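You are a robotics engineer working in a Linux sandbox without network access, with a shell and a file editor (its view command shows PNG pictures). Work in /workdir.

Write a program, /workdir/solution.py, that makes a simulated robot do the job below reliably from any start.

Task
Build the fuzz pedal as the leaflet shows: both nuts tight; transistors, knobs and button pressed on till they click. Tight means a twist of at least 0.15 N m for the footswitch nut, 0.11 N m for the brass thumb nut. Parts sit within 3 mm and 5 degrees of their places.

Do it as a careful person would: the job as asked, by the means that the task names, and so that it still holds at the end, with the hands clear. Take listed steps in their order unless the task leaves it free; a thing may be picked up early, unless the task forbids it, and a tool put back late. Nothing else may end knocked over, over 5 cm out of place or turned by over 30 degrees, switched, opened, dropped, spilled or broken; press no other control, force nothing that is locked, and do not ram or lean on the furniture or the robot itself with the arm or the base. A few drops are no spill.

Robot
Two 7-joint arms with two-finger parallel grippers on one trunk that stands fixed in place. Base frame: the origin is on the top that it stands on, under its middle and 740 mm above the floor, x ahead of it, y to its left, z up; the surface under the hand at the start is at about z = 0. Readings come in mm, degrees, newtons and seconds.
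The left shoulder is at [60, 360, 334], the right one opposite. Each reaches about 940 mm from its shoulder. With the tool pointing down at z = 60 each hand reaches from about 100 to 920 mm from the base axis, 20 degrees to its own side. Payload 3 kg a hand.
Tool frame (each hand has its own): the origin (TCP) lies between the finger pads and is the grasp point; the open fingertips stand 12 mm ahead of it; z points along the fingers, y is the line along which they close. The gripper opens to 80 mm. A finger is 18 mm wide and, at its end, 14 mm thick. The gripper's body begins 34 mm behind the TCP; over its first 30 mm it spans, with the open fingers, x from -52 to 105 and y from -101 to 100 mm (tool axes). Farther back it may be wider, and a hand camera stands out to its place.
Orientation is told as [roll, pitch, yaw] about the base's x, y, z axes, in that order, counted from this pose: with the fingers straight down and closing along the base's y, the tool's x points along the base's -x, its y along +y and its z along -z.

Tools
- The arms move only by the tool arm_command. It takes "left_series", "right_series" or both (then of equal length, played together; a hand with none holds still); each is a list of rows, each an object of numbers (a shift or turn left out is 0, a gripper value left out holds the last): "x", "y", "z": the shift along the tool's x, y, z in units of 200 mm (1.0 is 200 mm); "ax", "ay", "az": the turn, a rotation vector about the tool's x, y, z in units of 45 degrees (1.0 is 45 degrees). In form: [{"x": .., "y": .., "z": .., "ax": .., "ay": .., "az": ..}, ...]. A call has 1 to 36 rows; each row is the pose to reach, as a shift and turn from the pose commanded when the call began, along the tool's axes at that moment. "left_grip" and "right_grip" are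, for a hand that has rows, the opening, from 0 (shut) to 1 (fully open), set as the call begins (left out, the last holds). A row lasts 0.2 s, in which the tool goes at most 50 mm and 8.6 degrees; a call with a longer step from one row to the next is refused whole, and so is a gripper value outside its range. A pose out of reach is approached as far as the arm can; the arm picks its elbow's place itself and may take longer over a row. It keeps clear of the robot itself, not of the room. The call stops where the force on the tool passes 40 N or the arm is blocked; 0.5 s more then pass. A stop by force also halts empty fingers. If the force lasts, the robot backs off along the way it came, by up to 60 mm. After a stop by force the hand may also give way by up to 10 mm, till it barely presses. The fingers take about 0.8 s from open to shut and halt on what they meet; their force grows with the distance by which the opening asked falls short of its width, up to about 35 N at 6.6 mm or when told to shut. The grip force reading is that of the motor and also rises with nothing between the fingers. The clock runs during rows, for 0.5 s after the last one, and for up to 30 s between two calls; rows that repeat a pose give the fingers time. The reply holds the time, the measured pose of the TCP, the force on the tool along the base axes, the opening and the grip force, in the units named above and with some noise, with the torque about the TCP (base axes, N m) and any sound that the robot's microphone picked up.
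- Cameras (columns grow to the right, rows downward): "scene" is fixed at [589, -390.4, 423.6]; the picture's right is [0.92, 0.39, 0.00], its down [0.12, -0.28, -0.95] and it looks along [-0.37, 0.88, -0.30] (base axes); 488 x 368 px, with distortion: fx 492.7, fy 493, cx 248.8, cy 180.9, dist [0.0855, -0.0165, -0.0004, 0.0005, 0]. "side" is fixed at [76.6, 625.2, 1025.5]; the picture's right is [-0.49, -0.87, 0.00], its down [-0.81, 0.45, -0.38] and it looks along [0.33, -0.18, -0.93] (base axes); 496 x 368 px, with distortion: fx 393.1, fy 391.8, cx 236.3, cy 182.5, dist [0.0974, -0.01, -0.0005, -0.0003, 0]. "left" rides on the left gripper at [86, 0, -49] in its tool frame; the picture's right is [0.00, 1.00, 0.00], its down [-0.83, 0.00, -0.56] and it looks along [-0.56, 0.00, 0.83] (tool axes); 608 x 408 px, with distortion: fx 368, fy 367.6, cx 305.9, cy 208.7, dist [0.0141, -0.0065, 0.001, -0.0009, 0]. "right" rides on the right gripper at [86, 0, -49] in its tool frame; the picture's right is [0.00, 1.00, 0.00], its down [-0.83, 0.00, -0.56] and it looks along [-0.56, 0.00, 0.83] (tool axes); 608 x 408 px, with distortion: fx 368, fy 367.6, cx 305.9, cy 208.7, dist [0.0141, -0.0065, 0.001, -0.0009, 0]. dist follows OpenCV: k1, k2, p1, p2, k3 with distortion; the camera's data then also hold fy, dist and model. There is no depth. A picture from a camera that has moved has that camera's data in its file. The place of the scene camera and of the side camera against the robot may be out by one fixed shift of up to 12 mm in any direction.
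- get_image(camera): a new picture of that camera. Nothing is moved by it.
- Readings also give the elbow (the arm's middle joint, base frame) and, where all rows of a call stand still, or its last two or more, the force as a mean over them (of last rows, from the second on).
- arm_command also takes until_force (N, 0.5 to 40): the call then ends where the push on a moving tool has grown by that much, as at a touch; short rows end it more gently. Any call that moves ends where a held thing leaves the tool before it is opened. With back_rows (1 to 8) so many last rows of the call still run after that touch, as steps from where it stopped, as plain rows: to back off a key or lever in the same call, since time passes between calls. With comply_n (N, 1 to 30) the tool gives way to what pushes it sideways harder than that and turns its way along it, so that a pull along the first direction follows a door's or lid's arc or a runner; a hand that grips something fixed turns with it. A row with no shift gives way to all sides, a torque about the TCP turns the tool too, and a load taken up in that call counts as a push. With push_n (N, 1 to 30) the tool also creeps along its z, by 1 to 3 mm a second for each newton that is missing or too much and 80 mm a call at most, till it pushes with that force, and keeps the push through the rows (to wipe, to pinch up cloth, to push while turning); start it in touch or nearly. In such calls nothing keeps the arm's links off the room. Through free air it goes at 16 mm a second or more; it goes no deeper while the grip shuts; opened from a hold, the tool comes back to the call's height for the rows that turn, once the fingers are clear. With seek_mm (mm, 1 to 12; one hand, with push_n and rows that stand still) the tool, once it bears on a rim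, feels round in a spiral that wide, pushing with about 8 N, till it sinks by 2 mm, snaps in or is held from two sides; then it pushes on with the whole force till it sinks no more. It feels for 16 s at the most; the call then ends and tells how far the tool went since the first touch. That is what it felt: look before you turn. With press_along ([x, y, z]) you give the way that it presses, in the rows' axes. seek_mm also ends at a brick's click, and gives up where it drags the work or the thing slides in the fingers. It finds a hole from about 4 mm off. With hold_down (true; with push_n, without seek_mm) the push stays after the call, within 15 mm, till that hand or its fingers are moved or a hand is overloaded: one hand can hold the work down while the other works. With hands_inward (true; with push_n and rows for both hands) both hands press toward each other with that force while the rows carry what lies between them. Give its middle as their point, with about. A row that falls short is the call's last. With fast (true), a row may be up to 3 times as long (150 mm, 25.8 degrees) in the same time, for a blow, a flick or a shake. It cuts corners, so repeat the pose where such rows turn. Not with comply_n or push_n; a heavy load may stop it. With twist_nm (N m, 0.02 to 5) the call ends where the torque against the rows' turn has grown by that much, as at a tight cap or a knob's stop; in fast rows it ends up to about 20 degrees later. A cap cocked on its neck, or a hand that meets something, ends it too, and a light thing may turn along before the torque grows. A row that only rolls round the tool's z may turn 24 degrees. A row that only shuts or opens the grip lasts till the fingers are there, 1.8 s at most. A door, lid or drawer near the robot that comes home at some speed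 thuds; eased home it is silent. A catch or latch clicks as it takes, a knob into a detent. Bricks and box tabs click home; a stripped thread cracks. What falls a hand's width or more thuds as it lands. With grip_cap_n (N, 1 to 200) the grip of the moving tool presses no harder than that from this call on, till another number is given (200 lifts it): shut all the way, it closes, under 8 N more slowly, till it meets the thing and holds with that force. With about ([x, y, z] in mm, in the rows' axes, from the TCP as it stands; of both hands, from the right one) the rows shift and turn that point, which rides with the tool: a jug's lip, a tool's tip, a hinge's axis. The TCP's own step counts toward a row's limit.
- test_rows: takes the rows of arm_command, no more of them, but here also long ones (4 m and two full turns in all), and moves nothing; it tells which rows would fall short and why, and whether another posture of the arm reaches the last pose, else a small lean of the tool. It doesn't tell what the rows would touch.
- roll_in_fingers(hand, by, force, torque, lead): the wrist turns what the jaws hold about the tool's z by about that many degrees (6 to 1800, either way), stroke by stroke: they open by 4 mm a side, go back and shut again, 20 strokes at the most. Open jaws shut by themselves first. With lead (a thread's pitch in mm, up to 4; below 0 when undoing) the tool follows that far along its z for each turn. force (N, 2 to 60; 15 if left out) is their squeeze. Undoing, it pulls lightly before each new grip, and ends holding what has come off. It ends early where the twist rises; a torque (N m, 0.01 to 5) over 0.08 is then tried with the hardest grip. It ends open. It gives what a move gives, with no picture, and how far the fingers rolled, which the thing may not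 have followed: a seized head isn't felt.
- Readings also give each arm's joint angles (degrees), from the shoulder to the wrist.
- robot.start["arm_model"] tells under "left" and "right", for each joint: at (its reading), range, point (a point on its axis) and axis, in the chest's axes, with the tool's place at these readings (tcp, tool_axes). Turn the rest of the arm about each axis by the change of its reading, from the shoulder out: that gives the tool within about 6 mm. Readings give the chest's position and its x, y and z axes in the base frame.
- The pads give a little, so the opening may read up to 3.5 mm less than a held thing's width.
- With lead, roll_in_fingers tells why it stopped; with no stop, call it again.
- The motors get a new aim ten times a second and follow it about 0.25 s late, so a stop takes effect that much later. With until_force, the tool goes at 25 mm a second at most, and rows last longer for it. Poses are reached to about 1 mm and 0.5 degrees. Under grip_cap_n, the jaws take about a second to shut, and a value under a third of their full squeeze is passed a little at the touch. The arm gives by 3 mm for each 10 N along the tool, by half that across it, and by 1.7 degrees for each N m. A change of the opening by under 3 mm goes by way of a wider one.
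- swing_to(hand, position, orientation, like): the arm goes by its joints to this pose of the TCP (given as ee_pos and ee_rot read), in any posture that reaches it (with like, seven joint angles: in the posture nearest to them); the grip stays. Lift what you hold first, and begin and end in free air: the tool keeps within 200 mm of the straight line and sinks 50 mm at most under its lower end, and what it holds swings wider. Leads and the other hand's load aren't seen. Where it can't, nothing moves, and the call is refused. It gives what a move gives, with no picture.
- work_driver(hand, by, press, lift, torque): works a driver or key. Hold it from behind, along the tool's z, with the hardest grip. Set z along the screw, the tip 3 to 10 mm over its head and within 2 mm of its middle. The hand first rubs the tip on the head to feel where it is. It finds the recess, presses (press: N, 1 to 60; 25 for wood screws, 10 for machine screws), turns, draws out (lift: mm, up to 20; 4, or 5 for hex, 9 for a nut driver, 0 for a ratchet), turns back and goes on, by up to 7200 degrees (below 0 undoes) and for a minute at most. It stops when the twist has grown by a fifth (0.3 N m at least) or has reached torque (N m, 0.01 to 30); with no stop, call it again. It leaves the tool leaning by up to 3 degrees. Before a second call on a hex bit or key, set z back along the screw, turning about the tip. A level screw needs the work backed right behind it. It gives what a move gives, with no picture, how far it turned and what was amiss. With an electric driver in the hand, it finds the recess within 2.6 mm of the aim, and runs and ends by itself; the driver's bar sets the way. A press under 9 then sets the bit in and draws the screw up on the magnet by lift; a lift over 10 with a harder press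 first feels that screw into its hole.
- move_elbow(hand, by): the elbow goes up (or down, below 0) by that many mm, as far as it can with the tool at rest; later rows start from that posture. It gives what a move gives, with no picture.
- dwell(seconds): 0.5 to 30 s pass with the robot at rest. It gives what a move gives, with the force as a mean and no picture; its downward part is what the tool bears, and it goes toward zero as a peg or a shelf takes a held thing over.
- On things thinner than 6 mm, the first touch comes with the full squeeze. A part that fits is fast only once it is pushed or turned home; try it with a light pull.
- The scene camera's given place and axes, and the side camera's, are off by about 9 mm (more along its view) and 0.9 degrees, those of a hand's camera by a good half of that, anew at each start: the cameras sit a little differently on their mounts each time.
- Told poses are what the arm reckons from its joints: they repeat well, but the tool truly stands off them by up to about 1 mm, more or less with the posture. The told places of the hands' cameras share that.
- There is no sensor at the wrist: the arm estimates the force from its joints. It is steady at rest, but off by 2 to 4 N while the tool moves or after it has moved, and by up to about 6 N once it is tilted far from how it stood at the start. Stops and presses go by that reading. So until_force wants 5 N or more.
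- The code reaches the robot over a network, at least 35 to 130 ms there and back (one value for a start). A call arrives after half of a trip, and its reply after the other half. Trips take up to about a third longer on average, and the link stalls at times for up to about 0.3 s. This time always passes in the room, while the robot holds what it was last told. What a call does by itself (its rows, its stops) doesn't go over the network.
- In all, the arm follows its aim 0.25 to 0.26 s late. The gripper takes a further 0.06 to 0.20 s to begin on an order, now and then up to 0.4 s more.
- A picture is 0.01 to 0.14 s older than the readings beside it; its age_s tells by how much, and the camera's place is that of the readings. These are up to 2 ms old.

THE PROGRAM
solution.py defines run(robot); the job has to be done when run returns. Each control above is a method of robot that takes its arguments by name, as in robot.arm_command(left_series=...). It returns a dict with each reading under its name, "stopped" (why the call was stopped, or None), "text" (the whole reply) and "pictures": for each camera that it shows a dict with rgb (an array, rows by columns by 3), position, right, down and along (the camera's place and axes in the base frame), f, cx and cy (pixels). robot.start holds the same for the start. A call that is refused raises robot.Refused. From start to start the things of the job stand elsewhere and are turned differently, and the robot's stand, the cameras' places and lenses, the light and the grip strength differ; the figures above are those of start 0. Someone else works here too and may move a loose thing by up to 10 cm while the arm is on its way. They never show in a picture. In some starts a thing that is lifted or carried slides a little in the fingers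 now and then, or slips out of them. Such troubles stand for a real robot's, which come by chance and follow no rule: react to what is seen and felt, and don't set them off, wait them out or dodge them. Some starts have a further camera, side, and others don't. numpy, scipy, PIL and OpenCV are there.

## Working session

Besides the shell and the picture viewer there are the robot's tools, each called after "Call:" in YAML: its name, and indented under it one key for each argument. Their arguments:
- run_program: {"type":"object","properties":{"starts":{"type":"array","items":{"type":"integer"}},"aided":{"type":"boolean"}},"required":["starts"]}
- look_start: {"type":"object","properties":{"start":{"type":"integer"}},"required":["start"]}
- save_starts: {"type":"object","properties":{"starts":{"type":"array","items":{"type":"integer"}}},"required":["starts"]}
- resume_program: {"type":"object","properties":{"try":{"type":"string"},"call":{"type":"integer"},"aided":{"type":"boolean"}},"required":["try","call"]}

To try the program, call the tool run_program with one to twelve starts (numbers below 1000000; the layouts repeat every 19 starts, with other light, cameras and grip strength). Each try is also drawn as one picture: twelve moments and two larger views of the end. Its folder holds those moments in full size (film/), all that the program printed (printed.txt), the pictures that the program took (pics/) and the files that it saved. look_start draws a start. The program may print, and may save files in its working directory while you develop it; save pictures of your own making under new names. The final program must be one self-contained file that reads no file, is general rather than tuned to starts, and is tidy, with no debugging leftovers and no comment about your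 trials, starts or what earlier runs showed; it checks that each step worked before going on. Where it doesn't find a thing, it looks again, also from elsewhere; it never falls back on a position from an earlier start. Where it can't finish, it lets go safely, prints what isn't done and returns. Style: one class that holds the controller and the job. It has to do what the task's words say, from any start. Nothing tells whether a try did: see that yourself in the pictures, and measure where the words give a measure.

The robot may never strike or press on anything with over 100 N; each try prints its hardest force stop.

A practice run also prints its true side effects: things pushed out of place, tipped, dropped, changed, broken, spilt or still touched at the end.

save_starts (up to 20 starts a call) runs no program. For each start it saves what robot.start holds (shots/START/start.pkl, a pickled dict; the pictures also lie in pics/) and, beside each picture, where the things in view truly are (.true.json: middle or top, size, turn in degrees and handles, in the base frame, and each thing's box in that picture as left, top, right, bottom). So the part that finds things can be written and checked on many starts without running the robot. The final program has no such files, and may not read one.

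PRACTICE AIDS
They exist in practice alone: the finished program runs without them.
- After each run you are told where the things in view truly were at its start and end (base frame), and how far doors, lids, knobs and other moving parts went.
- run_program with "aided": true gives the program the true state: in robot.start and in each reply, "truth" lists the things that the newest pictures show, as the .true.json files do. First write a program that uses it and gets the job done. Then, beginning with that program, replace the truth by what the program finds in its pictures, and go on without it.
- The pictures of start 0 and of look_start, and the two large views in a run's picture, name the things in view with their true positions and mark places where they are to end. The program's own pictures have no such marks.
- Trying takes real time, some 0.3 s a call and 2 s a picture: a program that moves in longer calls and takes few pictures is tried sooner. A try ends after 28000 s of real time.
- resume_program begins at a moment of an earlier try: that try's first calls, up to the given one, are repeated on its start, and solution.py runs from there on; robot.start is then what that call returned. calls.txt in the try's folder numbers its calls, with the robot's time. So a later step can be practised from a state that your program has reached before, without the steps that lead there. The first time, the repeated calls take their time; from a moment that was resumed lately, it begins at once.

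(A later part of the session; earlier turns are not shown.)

Call:
run_program:
  starts: [7]

```text
start 7: the program crashed; ended at 42 s after 28 calls; force stops 0; side effects: none; picture: runs/007_start7/film.png
truly, at the start (base frame, mm): pedal base middle [396.0, 163.0, 29.0], turned -75.0 degrees; pedal battery middle [237.0, 137.0, 9.0], turned -152.0 degrees; fuzz circuit board middle [250.0, 36.0, 18.0], turned -88.0 degrees; spacer middle [337.0, -62.0, 9.0], turned -91.0 degrees; spacer middle [150.0, -6.0, 9.0], turned 130.0 degrees; footswitch middle [455.0, 50.0, 25.0], turned 74.0 degrees; pedal cover middle [347.0, 288.0, 22.0], turned 84.0 degrees; transistor middle [229.0, 264.0, 8.0], turned -97.0 degrees; pedal knob middle [258.0, 198.0, 8.0], turned 38.0 degrees; transistor middle [330.0, 28.0, 8.0], turned -139.0 degrees; pedal knob middle [175.0, 314.0, 8.0], turned -80.0 degrees; footswitch nut middle [89.0, 228.0, 5.0], turned 80.0 degrees; brass thumb nut middle [372.0, 363.0, 6.0], turned -13.0 degrees; footswitch button middle [436.0, 357.0, 6.0], turned 138.0 degrees; pedal leaflet middle [613.0, 176.0, 133.0], turned -89.0 degrees; switch tip middle [436.0, -135.0, 9.0], turned -90.0 degrees
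truly, at the end (base frame, mm): pedal base middle [396.0, 163.0, 29.0], turned -75.0 degrees; pedal battery middle [237.0, 137.0, 9.0], turned -152.0 degrees; fuzz circuit board middle [250.0, 36.0, 18.0], turned -88.0 degrees; spacer middle [337.0, -62.0, 9.0], turned -91.0 degrees; spacer middle [150.0, -6.0, 9.0], turned 130.0 degrees; footswitch middle [455.0, 50.0, 25.0], turned 74.0 degrees; pedal cover middle [347.0, 288.0, 22.0], turned 84.0 degrees; transistor middle [229.0, 264.0, 8.0], turned -97.0 degrees; pedal knob middle [258.0, 198.0, 8.0], turned 38.0 degrees; transistor middle [330.0, 28.0, 8.0], turned -139.0 degrees; pedal knob middle [175.0, 314.0, 8.0], turned -80.0 degrees; footswitch nut middle [89.0, 228.0, 5.0], turned 80.0 degrees; brass thumb nut middle [372.0, 363.0, 6.0], turned -13.0 degrees; footswitch button middle [436.0, 357.0, 6.0], turned 138.0 degrees; pedal leaflet middle [613.0, 176.0, 133.0], turned -89.0 degrees; switch tip middle [436.0, -135.0, 9.0], turned -90.0 degrees
[-0.34  0.27 -0.59  0.01 -0.11 -0.08] -135.0
[-0.22  0.4   0.22  0.02  0.01  0.01] 135.0
swing left [   0.  -30.    0. -105.    0.   90.  -45.] [ 0.4 -0.1 -0.2 -0.1 -0.3  0.   0.1]
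swing right [   0.  -30.    0. -105.    0.   90.   45.] [0.  0.1 0.1 0.1 0.  0.  0.2]
True True 1.8620119094848633
[(np.float64(0.37944482738183116), np.int64(0), array([-0.12, -0.66,  0.03, -2.69,  0.02,  2.03, -0.89]))]
swing left [  -7.  -38.    2. -154.    1.  117.  -51.] [ 0.5  0.1 -0.5  0.1 -0.2 -0.1  0.1]
True 3.6053929328918457
[(np.float64(1.2696034835165086), np.int64(0), array([ 2.11, -0.39, -1.22, -2.47,  1.34,  2.86, -1.24]))]
swing right [  89.    7.  -55. -124.    8.  128.   14.] [-4.1 -0.6  4.2  0.1 -1.1 -0.1  1. ]
swing right [ 121.  -23.  -70. -141.   77.  164.  -71.] [-1.8  1.8  1.6  0.2  1.1 -1.4 -0.2]
True 6.666352033615112
swing right [   0.  -30.    0. -105.    0.   90.   45.] [ 0.3  0.1 -0.2  0.1 -0.2 -0.1  0.1]
[(np.float64(0.1430968873023764), np.int64(0), array([ 0.2 , -0.54,  0.23, -2.6 ,  0.13,  2.06,  1.11]))]
swing left [   0.  -30.    0. -105.    0.   90.  -45.] [-1.   0.2  0.7  0.3  0.3 -0.4 -0.2]
swing right [  11.  -31.   13. -149.    8.  118.   64.] [-0.4 -0.2  0.4 -0.2  0.4  0.1 -0.2]
True 15.28691053390503
[(np.float64(1.1993638445019075), np.int64(0), array([ 0.14, -0.53, -0.48, -2.7 , -1.41,  1.98,  1.29]))]
swing left [   8.  -30.  -28. -155.  -81.  114.   74.] [-2.4  0.5  2.  -0.1  0.5  1.3 -0.4]
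True 17.149043321609497
swing right [   0.  -30.    0. -105.    0.   90.   45.] [ 0.5  0.1 -0.5  0.1 -0.1 -0.2  0. ]
[(np.float64(0.4265298088170103), np.int64(0), array([ 0.43,  0.06, -0.94, -2.37, -0.38,  2.03,  1.73]))]
swing left [  24.    4.  -54. -136.  -22.  116.   99.] [-7.4 -0.5  7.4  0.2 -0.6 -0.3  0.6]
True 22.883220911026
[]
Traceback (most recent call last):
  File "solution.py", line 425, in run
    goto(L,frame(200,170,200)@cam(-125,-30)); b.snap('left','mast')
    ~~~~^^^^^^^^^^^^^^^^^^^^^^^^^^^^^^^^^^^^
  File "solution.py", line 407, in goto
    print(b.travel(a,o[0][2]),time.time()-t)
                     ~^^^
IndexError: list index out of range
```

```bash
cd /workdir; ls; ls src dev runs; cat src/00_head.py src/10_init.py src/20_arm.py
```

```text
dev
pics
runs
shots
solution.py
src
start0
dev:
ba.py
e1.py
e2.py
e3.py
e4.py
e5.py
geo.py
kin0.py
lib0.py
sheet.py
truth.py

runs:
002_start2
003_start7
004_start7
005_start7
006_start7
007_start7

src:
00_head.py
10_init.py
20_arm.py
"""Build the fuzz pedal as its leaflet shows.

Lengths are in mm, poses are 4 x 4 matrices in the base frame. A part's frame has its origin under
its middle, z up and x towards the end of the pedal that carries the tall stud.
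"""
import heapq
from types import SimpleNamespace

import cv2
import numpy as np
from scipy.spatial.transform import Rotation


def box(x, y, length, width, low, high):
    return ('box', x, y, length / 2, width / 2, low, high)


def cylinder(x, y, diameter, low, high, top_diameter=None):
    return ('cylinder', x, y, diameter / 2, (top_diameter or diameter) / 2, low, high)


def rim(x, y, diameter, height):
    return ('rim', x, y, diameter / 2, diameter / 2, height, height)


def frame(x=0.0, y=0.0, z=0.0, yaw=0.0, pitch=0.0, roll=0.0):
    pose = np.eye(4)
    pose[:3, :3] = Rotation.from_euler('xyz', [roll, pitch, yaw], degrees=True).as_matrix()
    pose[:3, 3] = x, y, z
    return pose


def nudge(vector):
    """The pose made of a shift and a rotation vector in degrees."""
    pose = np.eye(4)
    pose[:3, :3] = cv2.Rodrigues(np.radians(np.array(vector[3:], float)))[0]
    pose[:3, 3] = vector[:3]
    return pose


def offset(start, end):
    """Shift and rotation vector (degrees) from one pose to another, along the first one's axes."""
    change = inverse(start) @ end
    return np.r_[change[:3, 3], Rotation.from_matrix(change[:3, :3]).as_rotvec(degrees=True)]


def carry(pose, points):
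    return points @ pose[:3, :3].T + pose[:3, 3]


def heading(pose):
    return np.degrees(np.arctan2(pose[1, 0], pose[0, 0]))


def length(vectors):
    return np.sqrt((np.asarray(vectors) ** 2).sum(-1))


inverse = np.linalg.inv
BOTH = (1, -1)
HANDS = ('left', 'right')
DOWN = np.diag([-1.0, 1.0, -1.0, 1.0])
CAMERA = np.array([[0, -0.8283, -0.5603, 86], [1, 0, 0, 0], [0, -0.5603, 0.8283, -50], [0, 0, 0, 1]])

# The arm's links as (offset along x, twist about x, offset along z), and balls that cover each link.
LINKS = [(0, 0, 0), (0, -90, 0), (0, 90, 316), (82.5, 90, 0), (-82.5, -90, 384), (0, 90, 0), (88, 90, 0)]
WRIST_TO_TCP = 207
BALLS = np.array(
    [(0, 0, y, z, r) for y, z, r in ((-75, 0, 60), (-30, -50, 60), (0, -120, 60), (0, -180, 60))]
    + [(1, 0, y, z, r) for y, z, r in ((0, 75, 60), (-55, 35, 60), (-120, 0, 60), (-175, 0, 60))]
    + [(2, 0, 0, -85, 58), (2, 45, 30, -40, 56), (2, 82, 58, 0, 58)]
    + [(3, 0, 0, 56, 58), (3, -45, 45, 30, 56), (3, -82, 95, 0, 60)]
    + [(4, 0, 0, -220, 60), (4, 0, 45, -170, 50), (4, 0, 82, -120, 36), (4, 0, 92, -65, 40), (4, 0, 75, 0, 56)]
    + [(5, 0, 0, 5, 54), (5, 85, 32, 0, 52), (5, 88, -15, 0, 48), (6, 0, 0, 75, 48), (6, 45, 45, 85, 30)]
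    + [(7, 0, y, z, r) for y in (-74, -38, 0, 38, 74) for z, r in ((-62, 30), (-95, 33))]
    + [(7, 86, 0, -52, 27), (7, 50, 0, -75, 22), (7, 0, 0, -8, 20)], float)
OUTER_BALLS = slice(18, None)
INNER_BALLS = slice(0, 9)
PARKED = np.radians([0, -30, 0, -105, 0, 90, 0])
LEAFLET_LEAN = np.radians(27)
TRAVEL_FLOOR = 74


class PedalBuilder:
    """Controls both arms, finds the parts with the hand cameras and builds the pedal."""

    def __init__(self, robot):
        self.robot = robot
        self.wall = 550.0
        self.leaflet = frame(450, 600)
        self.things = []
        self.arms = [self.make_arm(hand) for hand in HANDS]

    def log(self, *words):
        print(*words)

    def trace(self, *words):
        pass

    # ---------------------------------------------------------------- kinematics

    def make_arm(self, hand):
        model = self.robot.start['arm_model'][hand]
        side = -1 if hand == 'left' else 1
        sign = np.array([side, 1, side, -1, side, -1, side])
        zero = np.array([0, 0, 0, 0, 0, 180, 45 * side])
        limits = np.sort(np.radians(np.array(model['range']) * sign[:, None] + zero[:, None]), axis=1)
        arm = SimpleNamespace(
            name=hand, sign=sign, zero=zero, low=limits[:, 0], high=limits[:, 1],
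            shoulder=np.add(model['point'][0], self.robot.start['chest position']),
            flange=frame(z=WRIST_TO_TCP), mount=np.zeros(6), calibrated=False, load=None, roadmap=None,
            parked=PARKED + np.radians(zero) * (np.arange(7) == 6))
        self.note(self.robot.start, arm)
        arm.flange = frame(z=WRIST_TO_TCP, yaw=45 * round(heading(inverse(self.links(arm, arm.q)[0, 7]) @ arm.pose) / 45))
        arm.aim = arm.pose
        return arm

    @staticmethod
    def links(arm, postures):
        """The frames of the seven links and of the tool, for each posture."""
        postures = np.atleast_2d(postures)
        frames = np.zeros((len(postures), 8, 4, 4))
        pose = np.eye(4)
        pose[:3, 3] = arm.shoulder
        for joint, (along, twist, up) in enumerate(LINKS):
            c, s = np.cos(postures[:, joint]), np.sin(postures[:, joint])
            ct, st = np.cos(np.radians(twist)), np.sin(np.radians(twist))
            step = np.zeros((len(postures), 4, 4))
            step[:, :3, 0] = np.c_[c, s * ct, s * st]
            step[:, :3, 1] = np.c_[-s, c * ct, c * st]
            step[:, :3, 2] = 0, -st, ct
            step[:, :, 3] = along, -st * up, ct * up, 1
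            pose = frames[:, joint] = pose @ step
        frames[:, 7] = pose @ arm.flange
        return frames

    @staticmethod
    def postures(arm, poses, step=5):
        """All postures that give the tool poses, by the last joint's angle, and the pose that each one gives."""
        last = np.arange(arm.low[6] + 0.05, arm.high[6], np.radians(step))
        index = np.repeat(np.arange(len(poses)), len(last))
        q7 = np.tile(last, len(poses))[:, None]
        hub = (np.asarray(poses) @ inverse(arm.flange))[index]
        x6 = hub[:, :3, 0] * np.cos(q7) - hub[:, :3, 1] * np.sin(q7)
        y6 = -hub[:, :3, 2]
        z6 = np.cross(x6, y6)
        reach = hub[:, :3, 3] - LINKS[6][0] * x6 - arm.shoulder
        bend, upper, fore = LINKS[3][0], LINKS[2][2], LINKS[4][2]
        a, b = np.hypot(upper, bend), np.hypot(fore, bend)
        found = []

        def dot(u, v):
            return (u * v).sum(1, keepdims=True)

        with np.errstate(invalid='ignore', divide='ignore'):
            q4 = np.arccos((a * a + b * b - dot(reach, reach)) / (2 * a * b))
            q4 += np.arctan2(upper, bend) + np.arctan2(fore, bend) - 2 * np.pi
            across = bend * (np.cos(q4) - 1) + upper * np.sin(q4)
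            along = fore - bend * np.sin(q4) + upper * np.cos(q4)
            spread = np.arccos(along / np.hypot(dot(reach, x6), dot(reach, y6)))
            for wrist in BOTH:
                q6 = (np.arctan2(dot(reach, x6), dot(reach, y6)) + wrist * spread + 1) % (2 * np.pi) - 1
                z5 = x6 * np.sin(q6) + y6 * np.cos(q6)
                x4 = (reach - along * z5) / across
                q5 = np.arctan2(dot(x4, z6), dot(x4, x6 * np.cos(q6) - y6 * np.sin(q6)))
                z3, x3 = x4 * np.sin(q4) + z5 * np.cos(q4), x4 * np.cos(q4) - z5 * np.sin(q4)
                for lean in BOTH:
                    q1, q2 = np.arctan2(lean * z3[:, 1:2], lean * z3[:, :1]), lean * np.arccos(z3[:, 2:])
                    x2 = np.c_[np.cos(q1) * np.cos(q2), np.sin(q1) * np.cos(q2), -np.sin(q2)]
                    q3 = np.arctan2(x3[:, 1:2] * np.cos(q1) - x3[:, :1] * np.sin(q1), dot(x3, x2))
                    found.append(np.c_[q1, q2, q3, q4, q5, q6, q7])
        found, index = np.vstack(found), np.tile(index, 4)
        valid = ((found > arm.low + 0.04) & (found < arm.high - 0.04)).all(1)
        return found[valid], index[valid]

    def follow(self, arm, postures, poses):
        """The postures that the arm takes on a short straight move to the poses, and whether it gets there."""
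        postures = np.atleast_2d(postures).copy()
        for _ in range(10):
            frames = self.links(arm, postures)
            tool = frames[:, 7]
            turn = Rotation.from_matrix(poses[..., :3, :3] @ tool[:, :3, :3].transpose(0, 2, 1)).as_rotvec()
            error = np.c_[(poses[..., :3, 3] - tool[:, :3, 3]) / 300, turn]
            axes = frames[:, :7, :3, 2]
            rates = np.concatenate([np.cross(axes, tool[:, None, :3, 3] - frames[:, :7, :3, 3]) / 300, axes], 2)
            step = rates @ np.linalg.solve(rates.transpose(0, 2, 1) @ rates + 1e-4 * np.eye(6), error[..., None])
            step = step[..., 0] * np.minimum(1, 0.3 / (np.abs(step).max(1) + 1e-9))
            postures += step
            if np.abs(error).max() < 1e-3:
                break
        inside = ((postures > arm.low + 0.015) & (postures < arm.high - 0.015)).all(1)
        return postures, inside & (np.abs(error).max(1) < 3e-3)

    def balls(self, arm, postures):
        frames = self.links(arm, postures)[:, BALLS[:, 0].astype(int)]
        return (frames[..., :3, :3] @ BALLS[:, 1:4, None])[..., 0] + frames[..., :3, 3]

    # ---------------------------------------------------------------- clearances

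    def room_gap(self, points):
        """Distance of points from the walls, the leaflets, the mast and the feet of both arms."""
        x, y, z = np.moveaxis(points, -1, 0)
        u, v, _ = np.moveaxis(carry(inverse(self.leaflet), points), -1, 0)

        def solid(*gaps):
            gaps = np.array(gaps)
            return np.sqrt((np.maximum(gaps, 0) ** 2).sum(0)) + np.minimum(gaps.max(0), 0)

        gaps = [self.wall - y, y + 540, self.leaflet[0, 3] + 205 - x,
                solid(z * np.sin(LEAFLET_LEAN) - u * np.cos(LEAFLET_LEAN), v - 210, z - 268),
                solid(np.hypot(x, y) - 51, z - 75), solid(np.abs(x + 10) - 75, np.abs(y) - 35, np.abs(z - 100) - 35),
                np.hypot(x + 45, y) - 28]
        for arm in self.arms:
            ahead, aside = x - arm.shoulder[0], y - arm.shoulder[1]
            gaps.append(solid(np.hypot(ahead - np.clip(ahead, -90, 0), aside) - 73 + 0.08 * z.clip(0, 140), z - 140))
            gaps.append(solid(np.abs(ahead + 70) - 88, np.abs(aside) - 94, z - 22))
        return np.min(gaps, 0)

    def arm_gap(self, arm, postures, floor=None):
        """The least distance of the arm from the room and the robot, and of the hand and its load from a floor."""
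        balls, radius = self.balls(arm, postures), BALLS[:, 4]
        other = self.other(arm)
        gap = (self.room_gap(balls[:, 4:]) - radius[4:])
        gap[:, -1] += 8
        gap = np.minimum(gap.min(1), self.wall - 60 - balls[:, 0, 1])
        gap = np.minimum(gap, (balls[:, 4:OUTER_BALLS.start + 6, 2] - radius[4:OUTER_BALLS.start + 6]).min(1) - 60)
        for mine, theirs, sizes in ((OUTER_BALLS, balls[:, INNER_BALLS], radius[INNER_BALLS]),
                                    (slice(4, None), self.balls(other, other.q), radius)):
            own = balls[:, mine]
            square = (own ** 2).sum(2)[:, :, None] + (theirs ** 2).sum(2)[:, None] - 2 * own @ theirs.transpose(0, 2, 1)
            gap = np.minimum(gap, (np.sqrt(square.clip(0)) - radius[mine, None] - sizes).min((1, 2)))
        if floor is not None:
            gap = np.minimum(gap, (balls[..., 2] - radius).min(1) - floor)
            if arm.load:
                tool = self.links(arm, postures)[:, 7] @ arm.load.grip
                points = self.corners(arm.load.kind) @ tool[:, :3, :3].transpose(0, 2, 1) + tool[:, None, :3, 3]
                gap = np.minimum(gap, np.minimum(self.room_gap(points), points[..., 2] - floor).min(1))
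        return gap

    def other(self, arm):
        return self.arms[arm is self.arms[0]]

    # ---------------------------------------------------------------- moving

    @staticmethod
    def note(reply, arm):
        roll, pitch, yaw = reply[arm.name + '_ee_rot']
        arm.pose = frame(*reply[arm.name + '_ee_pos'], yaw, pitch, roll) @ DOWN
        arm.q = np.radians(np.array(reply[arm.name + '_joint angles']) * arm.sign + arm.zero)
        arm.gap = reply[arm.name + '_finger_gap']
        arm.force = np.array(reply[arm.name + '_force'])
        arm.twist = reply[arm.name + '_wrist_torque'][2]

    def call(self, control, **arguments):
        reply = getattr(self.robot, control)(**arguments)
        for arm in self.arms:
            self.note(reply, arm)
        return reply

    def move(self, arm, pose=None, step=35.0, turn=7.0, opening=None, rest=0, **options):
        """Take the tool straight to the pose; the reply tells whether the move was stopped."""
        change = np.zeros(6) if pose is None else offset(arm.aim, pose)
        count = int(np.clip(np.ceil(max(length(change[:3]) / step, length(change[3:]) / turn)), 1, 36 - rest))
        shares = np.minimum(np.arange(1, count + rest + 1) / count, 1)
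        rows = [dict(zip(('x', 'y', 'z', 'ax', 'ay', 'az'), map(float, share * change / np.repeat([200, 45], 3))))
                for share in shares]
        options[arm.name + '_series'] = rows
        if opening is not None:
            options[arm.name + '_grip'] = float(np.clip(opening / 80, 0, 1))
        reply = self.call('arm_command', **options)
        lost = reply['stopped'] or 'push_n' in options or 'out of reach' in reply['text']
        arm.aim = arm.pose if lost else arm.aim @ nudge(change)
        return reply

    def settle(self, arm, pose):
        """Go to a pose in free air and take out what the arm is then still off by."""
        reply = self.move(arm, pose)
        for _ in range(2):
            error = offset(arm.pose, pose)
            if reply['stopped'] or length(error[:2]) < 0.6 and abs(error[2]) < 1.5 and length(error[3:]) < 0.5:
                break
            reply = self.move(arm, arm.aim @ nudge(error))
        return reply

    def route(self, arm, goal):
        """Postures by which the arm can swing to the goal, clear of everything, or None."""
        ends = np.array([arm.q, goal])
        margin = min(20.0, self.arm_gap(arm, ends, TRAVEL_FLOOR - 20).min() - 2)
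        if arm.roadmap is None:
            random = np.random.default_rng(0)
            side = np.sign(arm.shoulder[1])
            poses = [frame(x, y * side, z, yaw) @ DOWN for x, y, z, yaw in
                     random.uniform([150, -100, 200, -180], [560, 480, 620, 180], (400, 4))]
            arm.roadmap = random.permutation(self.postures(arm, poses, 25)[0])[:900]
        tools = self.links(arm, ends)[:, 7]
        nodes = [ends, arm.parked[None]]
        for shift in ((0, 0, 60), (0, 0, 130), (60, 0, 100), (-50, 0, 100), (60, -60, 100), (60, 60, 100)):
            lifted, reached = self.follow(arm, ends, frame(*shift) @ tools)
            nodes.append(lifted[reached])
        nodes = np.vstack(nodes + [arm.roadmap])
        nodes = nodes[(self.arm_gap(arm, nodes, TRAVEL_FLOOR - 20) > 25) | (np.arange(len(nodes)) < 2)]
        weights = np.array([1.5, 1.5, 1.5, 1.2, 1, 1, 0.5])
        remaining = length((nodes - goal) * weights)
        queue, parents = [(0.0, 0.0, 0, 0)], {}
        for _ in range(6000):
            if not queue:
                break
            _, cost, node, parent = heapq.heappop(queue)
            if node in parents:
                continue
            count = int(np.abs(nodes[node] - nodes[parent]).max() / 0.05) + 2
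            leg = np.linspace(nodes[parent], nodes[node], count)
            near = np.minimum(length(leg - ends[0]), length(leg - ends[1]))
            if node and (self.arm_gap(arm, leg, TRAVEL_FLOOR - 20) < np.minimum(20, margin + 30 * near)).any():
                continue
            parents[node] = parent
            if node == 1:
                path = [1]
                while path[0]:
                    path.insert(0, parents[path[0]])
                return nodes[path]
            costs = cost + length((nodes - nodes[node]) * weights) + 0.3
            for after in np.r_[1, np.argsort(costs + remaining)[:30], np.argsort(costs)[:30]]:
                heapq.heappush(queue, (costs[after] + 1.5 * remaining[after], costs[after], after, node))
        return None

    def travel(self, arm, goal):
        """Swing to a posture; False if there is no way or the arm did not get there."""
        other = self.other(arm)
        if goal is not arm.parked and np.abs(other.q - other.parked).max() > 0.3:
            self.travel(other, other.parked)
        if np.abs(arm.q - goal).max() < 0.01:
            return True
        path = self.route(arm, goal)
        if path is None:
            return False
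        legs = list(zip(path, path[1:]))
        while legs:
            start, end = legs.pop(0)
            track = self.links(arm, np.linspace(start, end, 9))[:, 7]
            bow = track[:, :3, 3] - np.linspace(track[0, :3, 3], track[-1, :3, 3], 9)
            if length(bow).max() > 120 or track[:, 2, 3].min() < track[[0, -1], 2, 3].min() - 30:
                legs[:0] = [(start, (start + end) / 2), ((start + end) / 2, end)]
                continue
            angles = Rotation.from_matrix((track[-1] @ DOWN)[:3, :3]).as_euler('xyz', degrees=True)
            try:
                reply = self.call('swing_to', hand=arm.name, position=track[-1, :3, 3].tolist(),
                                  orientation=angles.tolist(), like=((np.degrees(end) - arm.zero) * arm.sign).tolist())
            except self.robot.Refused as refusal:
                self.log('swing refused', refusal)
                return False
            arm.aim = arm.pose if reply['stopped'] else track[-1]
            if reply['stopped'] or length(offset(arm.pose, track[-1])[:3]) > 8:
                self.log('swing stopped', reply['stopped'], offset(arm.pose, track[-1]))
                arm.aim = arm.pose
                return False
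            self.trace('swing', arm, end)
        return True

    def options(self, arm, poses, rise=0.0, margin=12.0):
        """The best posture for each tool pose that the arm can take and also reach from `rise` above it.

        Gives (cost, index of the pose, posture above it), cheapest first.
        """
        if not len(poses):
            return []
        other = self.other(arm)
        standing, other.q = other.q, other.parked
        low, index = self.postures(arm, poses)
        slack = np.minimum(low - arm.low, arm.high - low)
        cost = (np.clip(0.45 - slack, 0, None) ** 2).sum(1) * 25 + 0.25 * (low[:, [2, 4]] ** 2).sum(1)
        cost += 0.12 * length(low - arm.q) + 8 * np.clip(low[:, 3] + 0.8, 0, None)
        gap = self.arm_gap(arm, low) if len(low) else cost
        cost += (np.clip(45 - gap, 0, None) / 20) ** 2
        order = np.lexsort((cost, index))
        order = order[gap[order] > margin]
        order = order[np.arange(len(order)) - np.searchsorted(index[order], index[order]) < 8]
        high, index, cost = low[order], index[order], cost[order]
        for share in (0.5, 1) if rise and len(order) else ():
            high, reached = self.follow(arm, high, frame(z=rise * share) @ np.asarray(poses)[index])
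            cost = np.where(reached & (self.arm_gap(arm, high) > margin), cost, np.inf)
        other.q = standing
        best = {}
        for i in np.argsort(cost):
            if np.isfinite(cost[i]):
                best.setdefault(index[i], (cost[i], index[i], high[i]))
        return list(best.values())
```

```bash
cd /workdir; cat dev/geo.py; cat dev/e5.py; cat dev/truth.py; cat dev/sheet.py; cat dev/ba.py | head -60; ls runs/007_start7
```

```text
exec(open('/workdir/dev/ba.py').read().split("if __name__")[0])
def box(x,y,sx,sy,z0,z1): return ('box',x,y,sx/2,sy/2,z0,z1)
def cyl(x,y,d,z0,z1,d1=None): return ('cyl',x,y,d/2,(d1 or d)/2,z0,z1)
def rim(x,y,d,z): return ('rim',x,y,d/2,d/2,z,z)
def samples(solids,eye,ref=None,step=1.5):
    P=[];T=[]
    for s,r in zip(solids,ref or solids):
        k,x,y,a,b,z0,z1=s
        def line(p,q,L):
            n=max(1,int(L/step/(1+L/80))); t=((np.arange(n)+.5)/n)[:,None]; p=np.array(p);q=np.array(q)
            P.append(p+(q-p)*t); T.append(np.tile((q-p)/np.linalg.norm(q-p),(n,1)))
        if k=='box':
            c=[(x-a,y-b),(x+a,y-b),(x+a,y+b),(x-a,y+b)]
            for i in range(4):
                for z in (z0,z1): line((*c[i],z),(*c[i-1],z),2*r[3+(i+1)%2])
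                line((*c[i],z0),(*c[i],z1),r[6]-r[5])
        else:
            n=max(12,int(2*np.pi*r[3]/step)); t=np.arange(n)*2*np.pi/n
            for z,q in (((z0,a),(z1,b)) if k=='cyl' else ((z1,a),)):
                P.append(np.c_[x+q*np.cos(t),y+q*np.sin(t),t*0+z]); T.append(np.c_[-np.sin(t),np.cos(t),t*0])
            if k=='cyl':
                d=eye[:2]-(x,y); h=np.arctan2(d[1],d[0]); w=np.arccos(min(1,a/np.linalg.norm(d)))
                for g in (h-w,h+w): line((x+a*np.cos(g),y+a*np.sin(g),z0),(x+b*np.cos(g),y+b*np.sin(g),z1),r[6]-r[5])
    return np.vstack(P),np.vstack(T)
def hidden(P,eye,solids,m=0.1):
    D=eye-P; D=np.where(np.abs(D)<1e-9,1e-9,D); out=np.zeros(len(P),bool)
    for k,x,y,a,b,z0,z1 in solids:
        if k=='rim': continue
        if k=='cyl': a=b=min(a,b)
        lo=(np.array([x-a+m,y-b+m,z0-.01])-P)/D; hi=(np.array([x+a-m,y+b-m,z1-m])-P)/D
        t0=np.minimum(lo,hi); t1=np.maximum(lo,hi)
        if k=='cyl':
            o=P[:,:2]-(x,y); A=(D[:,:2]**2).sum(1); B=(o*D[:,:2]).sum(1); s=np.sqrt(np.maximum(B*B-A*((o*o).sum(1)-(a-m)**2),0))
            t0[:,0]=t0[:,1]=(-B-s)/A; t1[:,0]=t1[:,1]=(-B+s)/A
        out|=np.maximum(t0.max(1),0)<np.minimum(t1.min(1),1)
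    return out
def edges(img,uv,n,reach):
    off=np.arange(-reach-1,reach+1.01,.5); q=(uv[:,None]+off[None,:,None]*n[:,None]).astype(np.float32)
    pr=cv2.remap(img,q[...,0],q[...,1],cv2.INTER_LINEAR)
    g=np.linalg.norm(pr[:,2:]-pr[:,:-2],axis=2); s=g/(pr[:,1:-1].mean(2)+25); off=off[1:-1]
    peak=(g[:,1:-1]>=g[:,:-2])&(g[:,1:-1]>g[:,2:])
    sc=peak*np.minimum(s[:,1:-1],.3)*np.exp(-(off[1:-1]/reach)**2*1.5); i=sc.argmax(1)+1; r=np.arange(len(uv))
    a,b,c=g[r,i-1],g[r,i],g[r,i+1]
    return off[i]+.25*(a-c)/np.minimum(a-2*b+c,-1e-6), np.clip((s[r,i]-.03)/.1,0,1)*(sc.max(1)>0)
def cam(p,he,hand,d=np.zeros(3)):
    c,R=told(p); return np.array(p['last'][hand+'_ee_pos'])+d+R@(CAM_R.T@[86,0,-50.5]+he[:3]), R@Rot.from_rotvec(he[3:],degrees=True).as_matrix()
def project(p,c,R,X):
    Y=(X-c)@R; x=Y[:,0]/Y[:,2]; y=Y[:,1]/Y[:,2]; r2=x*x+y*y; k=p['dist']; s=1+k[0]*r2+k[1]*r2*r2
    return np.c_[p['f']*(x*s+2*k[2]*x*y+k[3]*(r2+2*x*x))+p['cx'],p['fy']*(y*s+k[2]*(r2+2*y*y)+2*k[3]*x*y)+p['cy']]
def Rz(a): return Rot.from_euler('z',a,degrees=True).as_matrix()
def joint(S,hand,items,G,free,he,reaches=(5,3,2,2,1.5),perview=False,fithe=True,pv=0.3):
    # items: list of (modelfn, pose[x,y,z,yaw], [views])
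    ids=sorted({i for it in items for i in it[2]})
    x=np.r_[he,[G[k] for k in free],np.concatenate([it[1] for it in items]),np.zeros(3*len(ids))]
    nf=len(free); o2=6+nf+4*len(items)
    def geom(x): g=dict(G); g.update(zip(free,x[6:6+nf])); return g
    def uvs(x,k,i,eye,tang=False):
        fn=items[k][0]; q=x[6+nf+4*k:10+nf+4*k]; j=ids.index(i)
        P,T=samples(fn(geom(x)),eye,fn(G)); c,R=cam(S[i],x[:6],hand,x[o2+3*j:o2+3*j+3]); M=Rz(q[3])
        uv=project(S[i],c,R,P@M.T+q[:3])
        return (uv,project(S[i],c,R,(P+.05*T)@M.T+q[:3])-uv,P) if tang else uv
    x0=x.copy(); obs={}
    for reach in reaches:
        JJ=[];rr=[];ww=[]
        for k,it in enumerate(items):
            for i in it[2]:
                q=x[6+nf+4*k:10+nf+4*k]; eye=Rz(q[3]).T@(cam(S[i],x[:6],hand)[0]-q[:3])
                uv,t,P=uvs(x,k,i,eye,True); ok=~hidden(P,eye,it[0](geom(x)))&(uv[:,0]>8)&(uv[:,0]<600)&(uv[:,1]>8)&(uv[:,1]<(355 if hand=='right' else 320))
                if ok.sum()<5: continue
                n=np.c_[-t[:,1],t[:,0]][ok]; n/=np.linalg.norm(n,axis=1)[:,None]
                img=S[i].setdefault('img',cv2.GaussianBlur(S[i]['rgb'].astype(np.float32),(0,0),.6))
                d,w=edges(img,uv[ok],n,reach); J=np.zeros((ok.sum(),len(x))); j=ids.index(i)
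                used=[6+a for a,f in enumerate(free) if it[0]({**G,f:G[f]+1})!=it[0](G)]
                for a in (list(range(6)) if fithe else [])+used+list(range(6+nf+4*k,10+nf+4*k))+(list(range(o2+3*j,o2+3*j+3)) if perview else []):
                    y=x.copy(); y[a]+=.01; J[:,a]=((uvs(y,k,i,eye)-uv)[ok]*n).sum(1)/.01
                JJ.append(J);rr.append(d);ww.append(w); obs[k,i]=(uv[ok],n,d,w)
        J=np.vstack(JJ);r=np.concatenate(rr);w=np.concatenate(ww); dx=np.zeros(len(x))
        pri=np.full(len(x),.05); pri[o2:]=10/pv**2
        for _ in range(10):
            W=w/(1+((r-J@dx)/(reach/4))**2)**2
            dx=np.linalg.solve(J.T@(J*W[:,None])+np.diag(pri),J.T@(W*r)-pri*(x-x0))
        x=x+dx; e=(r-J@dx)[w>.5]
    print('med',np.median(np.abs(e)).round(3),'he',x[:6]); g=geom(x)
    print({k:round(float(g[k]),2) for k in free})
    poses=x[6+nf:o2].reshape(-1,4); print(poses)
    if perview: print({i:x[o2+3*j:o2+3*j+3].round(2).tolist() for j,i in enumerate(ids)})
    return x[:6],g,poses,obs
def draw(S,obs,keys,out,zoom=3,size=(300,200),cols=3):
    T=[]
    for k in keys:
        uv,n,d,w=obs[k]; c=(uv.min(0)+uv.max(0))/2-np.array(size)/2
        M=np.array([[zoom,0,-c[0]*zoom],[0,zoom,-c[1]*zoom]],float)
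        im=cv2.warpAffine(S[k[1]]['rgb'][...,::-1].copy(),M,(int(size[0]*zoom),int(size[1]*zoom)),flags=cv2.INTER_CUBIC)
        for p,a,b in zip((uv-c)*zoom,d,w): cv2.circle(im,(int(round(p[0])),int(round(p[1]))),1,(255,0,255) if b>.3 and abs(a)<.7 else (255,255,0),-1)
        T.append(im)
    while len(T)%cols: T.append(T[0]*0)
    cv2.imwrite(out,np.vstack([np.hstack(T[r:r+cols]) for r in range(0,len(T),cols)]))
G=dict(pl=4,pu=-62,po=28,pi=22,ph=20,su=-14,sd=6,sh=40,tu=70,th=56,b1=-4,b2=66,bv=19,bd=5,bh=23,cu=32,cl=56,cw=33,ct=3,ch=12,ca=15,
 CH=43,CL=172,CW=56,h1=-62,d1=13,h2=38,v2=14.5,d2=8.5,h3=70,d3=7.5,BL=103,BW=46,BT=1.6,BH=42,Bd=7.5,ku=-18,kv=14,kD=16,kd=11,kh=5,ou=10,ov=14.5,oD=16,oh=17,fd=6,fh=35)
def base(g):
    o=[box(0,0,180,64,0,g['pl']),box(g['pu'],0,g['po'],g['po'],g['pl'],g['ph']),box(g['pu'],0,g['pi'],g['pi'],g['ph']-.01,g['ph']),cyl(g['su'],0,g['sd'],g['pl'],g['sh']),cyl(g['tu'],0,g['sd'],g['pl'],g['th'])]
    o+=[cyl(g[u],s*g['bv'],g['bd'],g['pl'],g['bh']) for u in('b1','b2') for s in(1,-1)]
    for s in(1,-1):
        o.append(box(g['cu']+s*(g['cl']-g['ct'])/2,0,g['ct'],g['cw'],g['pl'],g['ch']))
        o+=[box(g['cu']+s*(g['cl']-g['ca'])/2,t*(g['cw']-g['ct'])/2,g['ca'],g['ct'],g['pl'],g['ch']) for t in(1,-1)]
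    return o
def cover(g): return [box(0,0,g['CL'],g['CW'],0,g['CH']),rim(g['h1'],0,g['d1'],g['CH']),rim(g['h3'],0,g['d3'],g['CH'])]+[rim(g['h2'],s*g['v2'],g['d2'],g['CH']) for s in(1,-1)]
def board(g):
    o=[box(0,0,g['BL'],g['BW'],0,g['BT'])]
    for s in(1,-1): o+=[rim(s*g['BH'],0,g['Bd'],g['BT']),cyl(g['ku'],s*g['kv'],g['kD'],g['BT'],g['kh']),rim(g['ku'],s*g['kv'],g['kd'],g['kh']),cyl(g['ou'],s*g['ov'],g['oD'],g['BT'],g['oh']),cyl(g['ou'],s*g['ov'],g['fd'],g['oh'],g['fh'])]
    return o
import pickle,time
np.set_printoptions(suppress=True, precision=2, linewidth=200)
class Dev(PedalBuilder):
    n=0
    def trace(self,tag,arm,end): print(tag,arm.name,np.degrees(end).round(),np.degrees(arm.q-end).round(1))
    def snap(self,cam,name):
        pic=dict(self.robot.get_image(camera=cam)['pictures'][cam]); pic['q']=[a.q for a in self.arms]; pic['pose']=[a.pose for a in self.arms]; pic['cam']=cam;pic['gap']=[a.gap for a in self.arms]
        pickle.dump(pic,open(f'shot_{self.n:03d}_{name}.pkl','wb')); self.n+=1
def run(robot):
    b=Dev(robot); L,R=b.arms
    b.leaflet=frame(520,176)
    for a in b.arms: print(offset(b.links(a,a.q)[0,7],a.pose),heading(a.flange))
    t=time.time()
    print(b.travel(L,L.parked),b.travel(R,R.parked),time.time()-t)
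    b.snap('scene','park'); b.snap('side','park')
    def goto(a,pose,keep=False):
        o=b.options(a,[pose]); print(o)
        if keep: a2=b.other(a); p=a2.parked; a2.parked=a2.q
        print(b.travel(a,o[0][2]),time.time()-t)
        if keep: a2.parked=p
    goto(L,frame(400,330,330,0)@DOWN)
    b.snap('side','L')
    cam=lambda yaw,tilt: frame(yaw=yaw)@DOWN@frame(pitch=tilt)
    goto(R,frame(400,60,300)@cam(90,-56),True)
    b.snap('right','Lhand')
    b.move(L,frame(400,330,330,-90)@DOWN); b.snap('right','Lhand')
    b.move(R,frame(0,-150,60)@R.aim); b.snap('right','Lhand')
    b.move(L,frame(400,330,330,0)@DOWN,opening=15); b.snap('right','Lhand')
    b.travel(R,R.parked)
    goto(R,frame(400,-200,330,0)@DOWN); b.snap('side','R')
    goto(L,frame(400,100,330)@cam(-90,-56),True)
    b.snap('left','Rhand')
    b.move(R,frame(400,-200,330,90)@DOWN); b.snap('left','Rhand')
    b.move(L,frame(0,100,60)@L.aim); b.snap('left','Rhand')
    b.travel(R,R.parked)
    goto(L,frame(400,100,200)@cam(200,-30)); b.snap('left','mast')
    goto(L,frame(200,170,200)@cam(-125,-30)); b.snap('left','mast')
import json,glob,numpy as np
def truth(i):
    seen=set(); ts=[]
    for f in sorted(glob.glob(f'/workdir/shots/{i%19}/pics/*.true.json')):
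        for t in json.load(open(f))['things']:
            key=(t['name'],tuple(t['centre']))
            if key not in seen: seen.add(key); ts.append(t)
    return ts
SHORT={'pedal base':'base','pedal battery':'battery','fuzz circuit board':'board','spacer':'spacer','footswitch':'switch','pedal cover':'cover','transistor':'transistor','pedal knob':'knob','footswitch nut':'nut','brass thumb nut':'thumb','footswitch button':'button'}
import cv2, numpy as np, pickle, glob, sys
def sheet(files,out,cols=3,scale=1.0,gamma=1.0):
    ims=[]
    for f in files:
        im=pickle.load(open(f,'rb'))['rgb'][...,::-1] if f.endswith('pkl') else cv2.imread(f)
        im=np.ascontiguousarray(cv2.resize(im,(int(608*scale),int(408*scale)),interpolation=cv2.INTER_AREA))
        cv2.putText(im,f.split('/')[-1][:-4],(3,14),0,0.45,(0,255,255)); ims.append(im)
    while len(ims)%cols: ims.append(ims[0]*0)
    cv2.imwrite(out,np.vstack([np.hstack(ims[r:r+cols]) for r in range(0,len(ims),cols)]))
if __name__=='__main__':
    sheet(sys.argv[3:],'/workdir/pics/s.png',int(sys.argv[1]),float(sys.argv[2]))
exec(open('/workdir/dev/lib0.py').read())
import glob
from scipy.optimize import least_squares
def load(run, sel=None):
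    fs=sorted(glob.glob(f'/workdir/runs/{run}/shot_*.pkl'))
    return {int(f.split('shot_')[1][:3]):pickle.load(open(f,'rb')) for f in fs}
def K(p): return np.array([[p['f'],0,p['cx']],[0,p['fy'],p['cy']],[0,0,1]])
def told(p): return np.array(p['position']), Rot.from_matrix(np.array([p['right'],p['down'],p['along']]).T).as_matrix()
def fixed(p,he):
    c,R=told(p); return c+R@he[:3], R@Rot.from_rotvec(he[3:],degrees=True).as_matrix()
def norm(p,uv): return cv2.undistortPoints(np.array(uv,float).reshape(-1,1,2),K(p),np.array(p['dist'])).reshape(-1,2)
def proj(p,he,X):
    c,R=fixed(p,he); Y=(np.array(X,float).reshape(-1,3)-c)@R
    return cv2.projectPoints(Y,np.zeros(3),np.zeros(3),K(p),np.array(p['dist']))[0].reshape(-1,2)
def ortho(p,he,z,o,yaw,hw,hh,res):
    u,v=np.meshgrid(np.arange(-hw,hw+1e-6,res),np.arange(hh,-hh-1e-6,-res)); a=np.radians(yaw)
    X=np.stack([o[0]+u*np.cos(a)-v*np.sin(a),o[1]+u*np.sin(a)+v*np.cos(a),u*0+z],-1)
    c,R=fixed(p,he); Y=(X-c)@R; x=Y[...,0]/Y[...,2]; y=Y[...,1]/Y[...,2]; r2=x*x+y*y; k=p['dist']
    s=1+k[0]*r2+k[1]*r2*r2
    mx=p['f']*(x*s+2*k[2]*x*y+k[3]*(r2+2*x*x))+p['cx']; my=p['fy']*(y*s+k[2]*(r2+2*y*y)+2*k[3]*x*y)+p['cy']
    mx[(Y[...,2]<=0)|(r2>1.5)]=-9
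    return cv2.remap(p['rgb'],mx.astype(np.float32),my.astype(np.float32),cv2.INTER_CUBIC),mx,my
if __name__=='__main__':
    S=load('005_start7')
    for i in list(range(0,60,5))+[100,101,102,105]:
        p=S[i]; h='right' if i<100 else 'left'; R=rot(p['last'][h+'_ee_rot']); c,Rc=told(p)
        print(i,R.T@(c-p['last'][h+'_ee_pos']), Rot.from_matrix(CAM_R.T@R.T@Rc).as_rotvec(degrees=True), p['last'][h+'_ee_pos'],p['last'][h+'_ee_rot'])
    # cover holes + board holes as dark blobs
    for i in range(18,24):
        im=S[i]['rgb'].astype(float); hsv=cv2.cvtColor(S[i]['rgb'],cv2.COLOR_RGB2HSV)
        m=((hsv[...,1]>150)&(hsv[...,0]>12)&(hsv[...,0]<30)&(hsv[...,2]>60)).astype(np.uint8)
        cs,hi=cv2.findContours(m,cv2.RETR_CCOMP,cv2.CHAIN_APPROX_NONE)
        print(i,[np.round(np.r_[e[0],e[1]],1).tolist() for c,h in zip(cs,hi[0]) if h[3]>=0 and len(c)>25 for e in [cv2.fitEllipse(c)] if abs(cv2.contourArea(c)/(np.pi/4*e[1][0]*e[1][1])-1)<0.03])
calls.txt
film
film.png
pics
printed.txt
shot_000_park.pkl
shot_001_park.pkl
shot_002_L.pkl
shot_003_Lhand.pkl
shot_004_Lhand.pkl
shot_005_Lhand.pkl
shot_006_Lhand.pkl
shot_007_R.pkl
shot_008_Rhand.pkl
shot_009_Rhand.pkl
shot_010_Rhand.pkl
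shot_011_mast.pkl
solution.py
```

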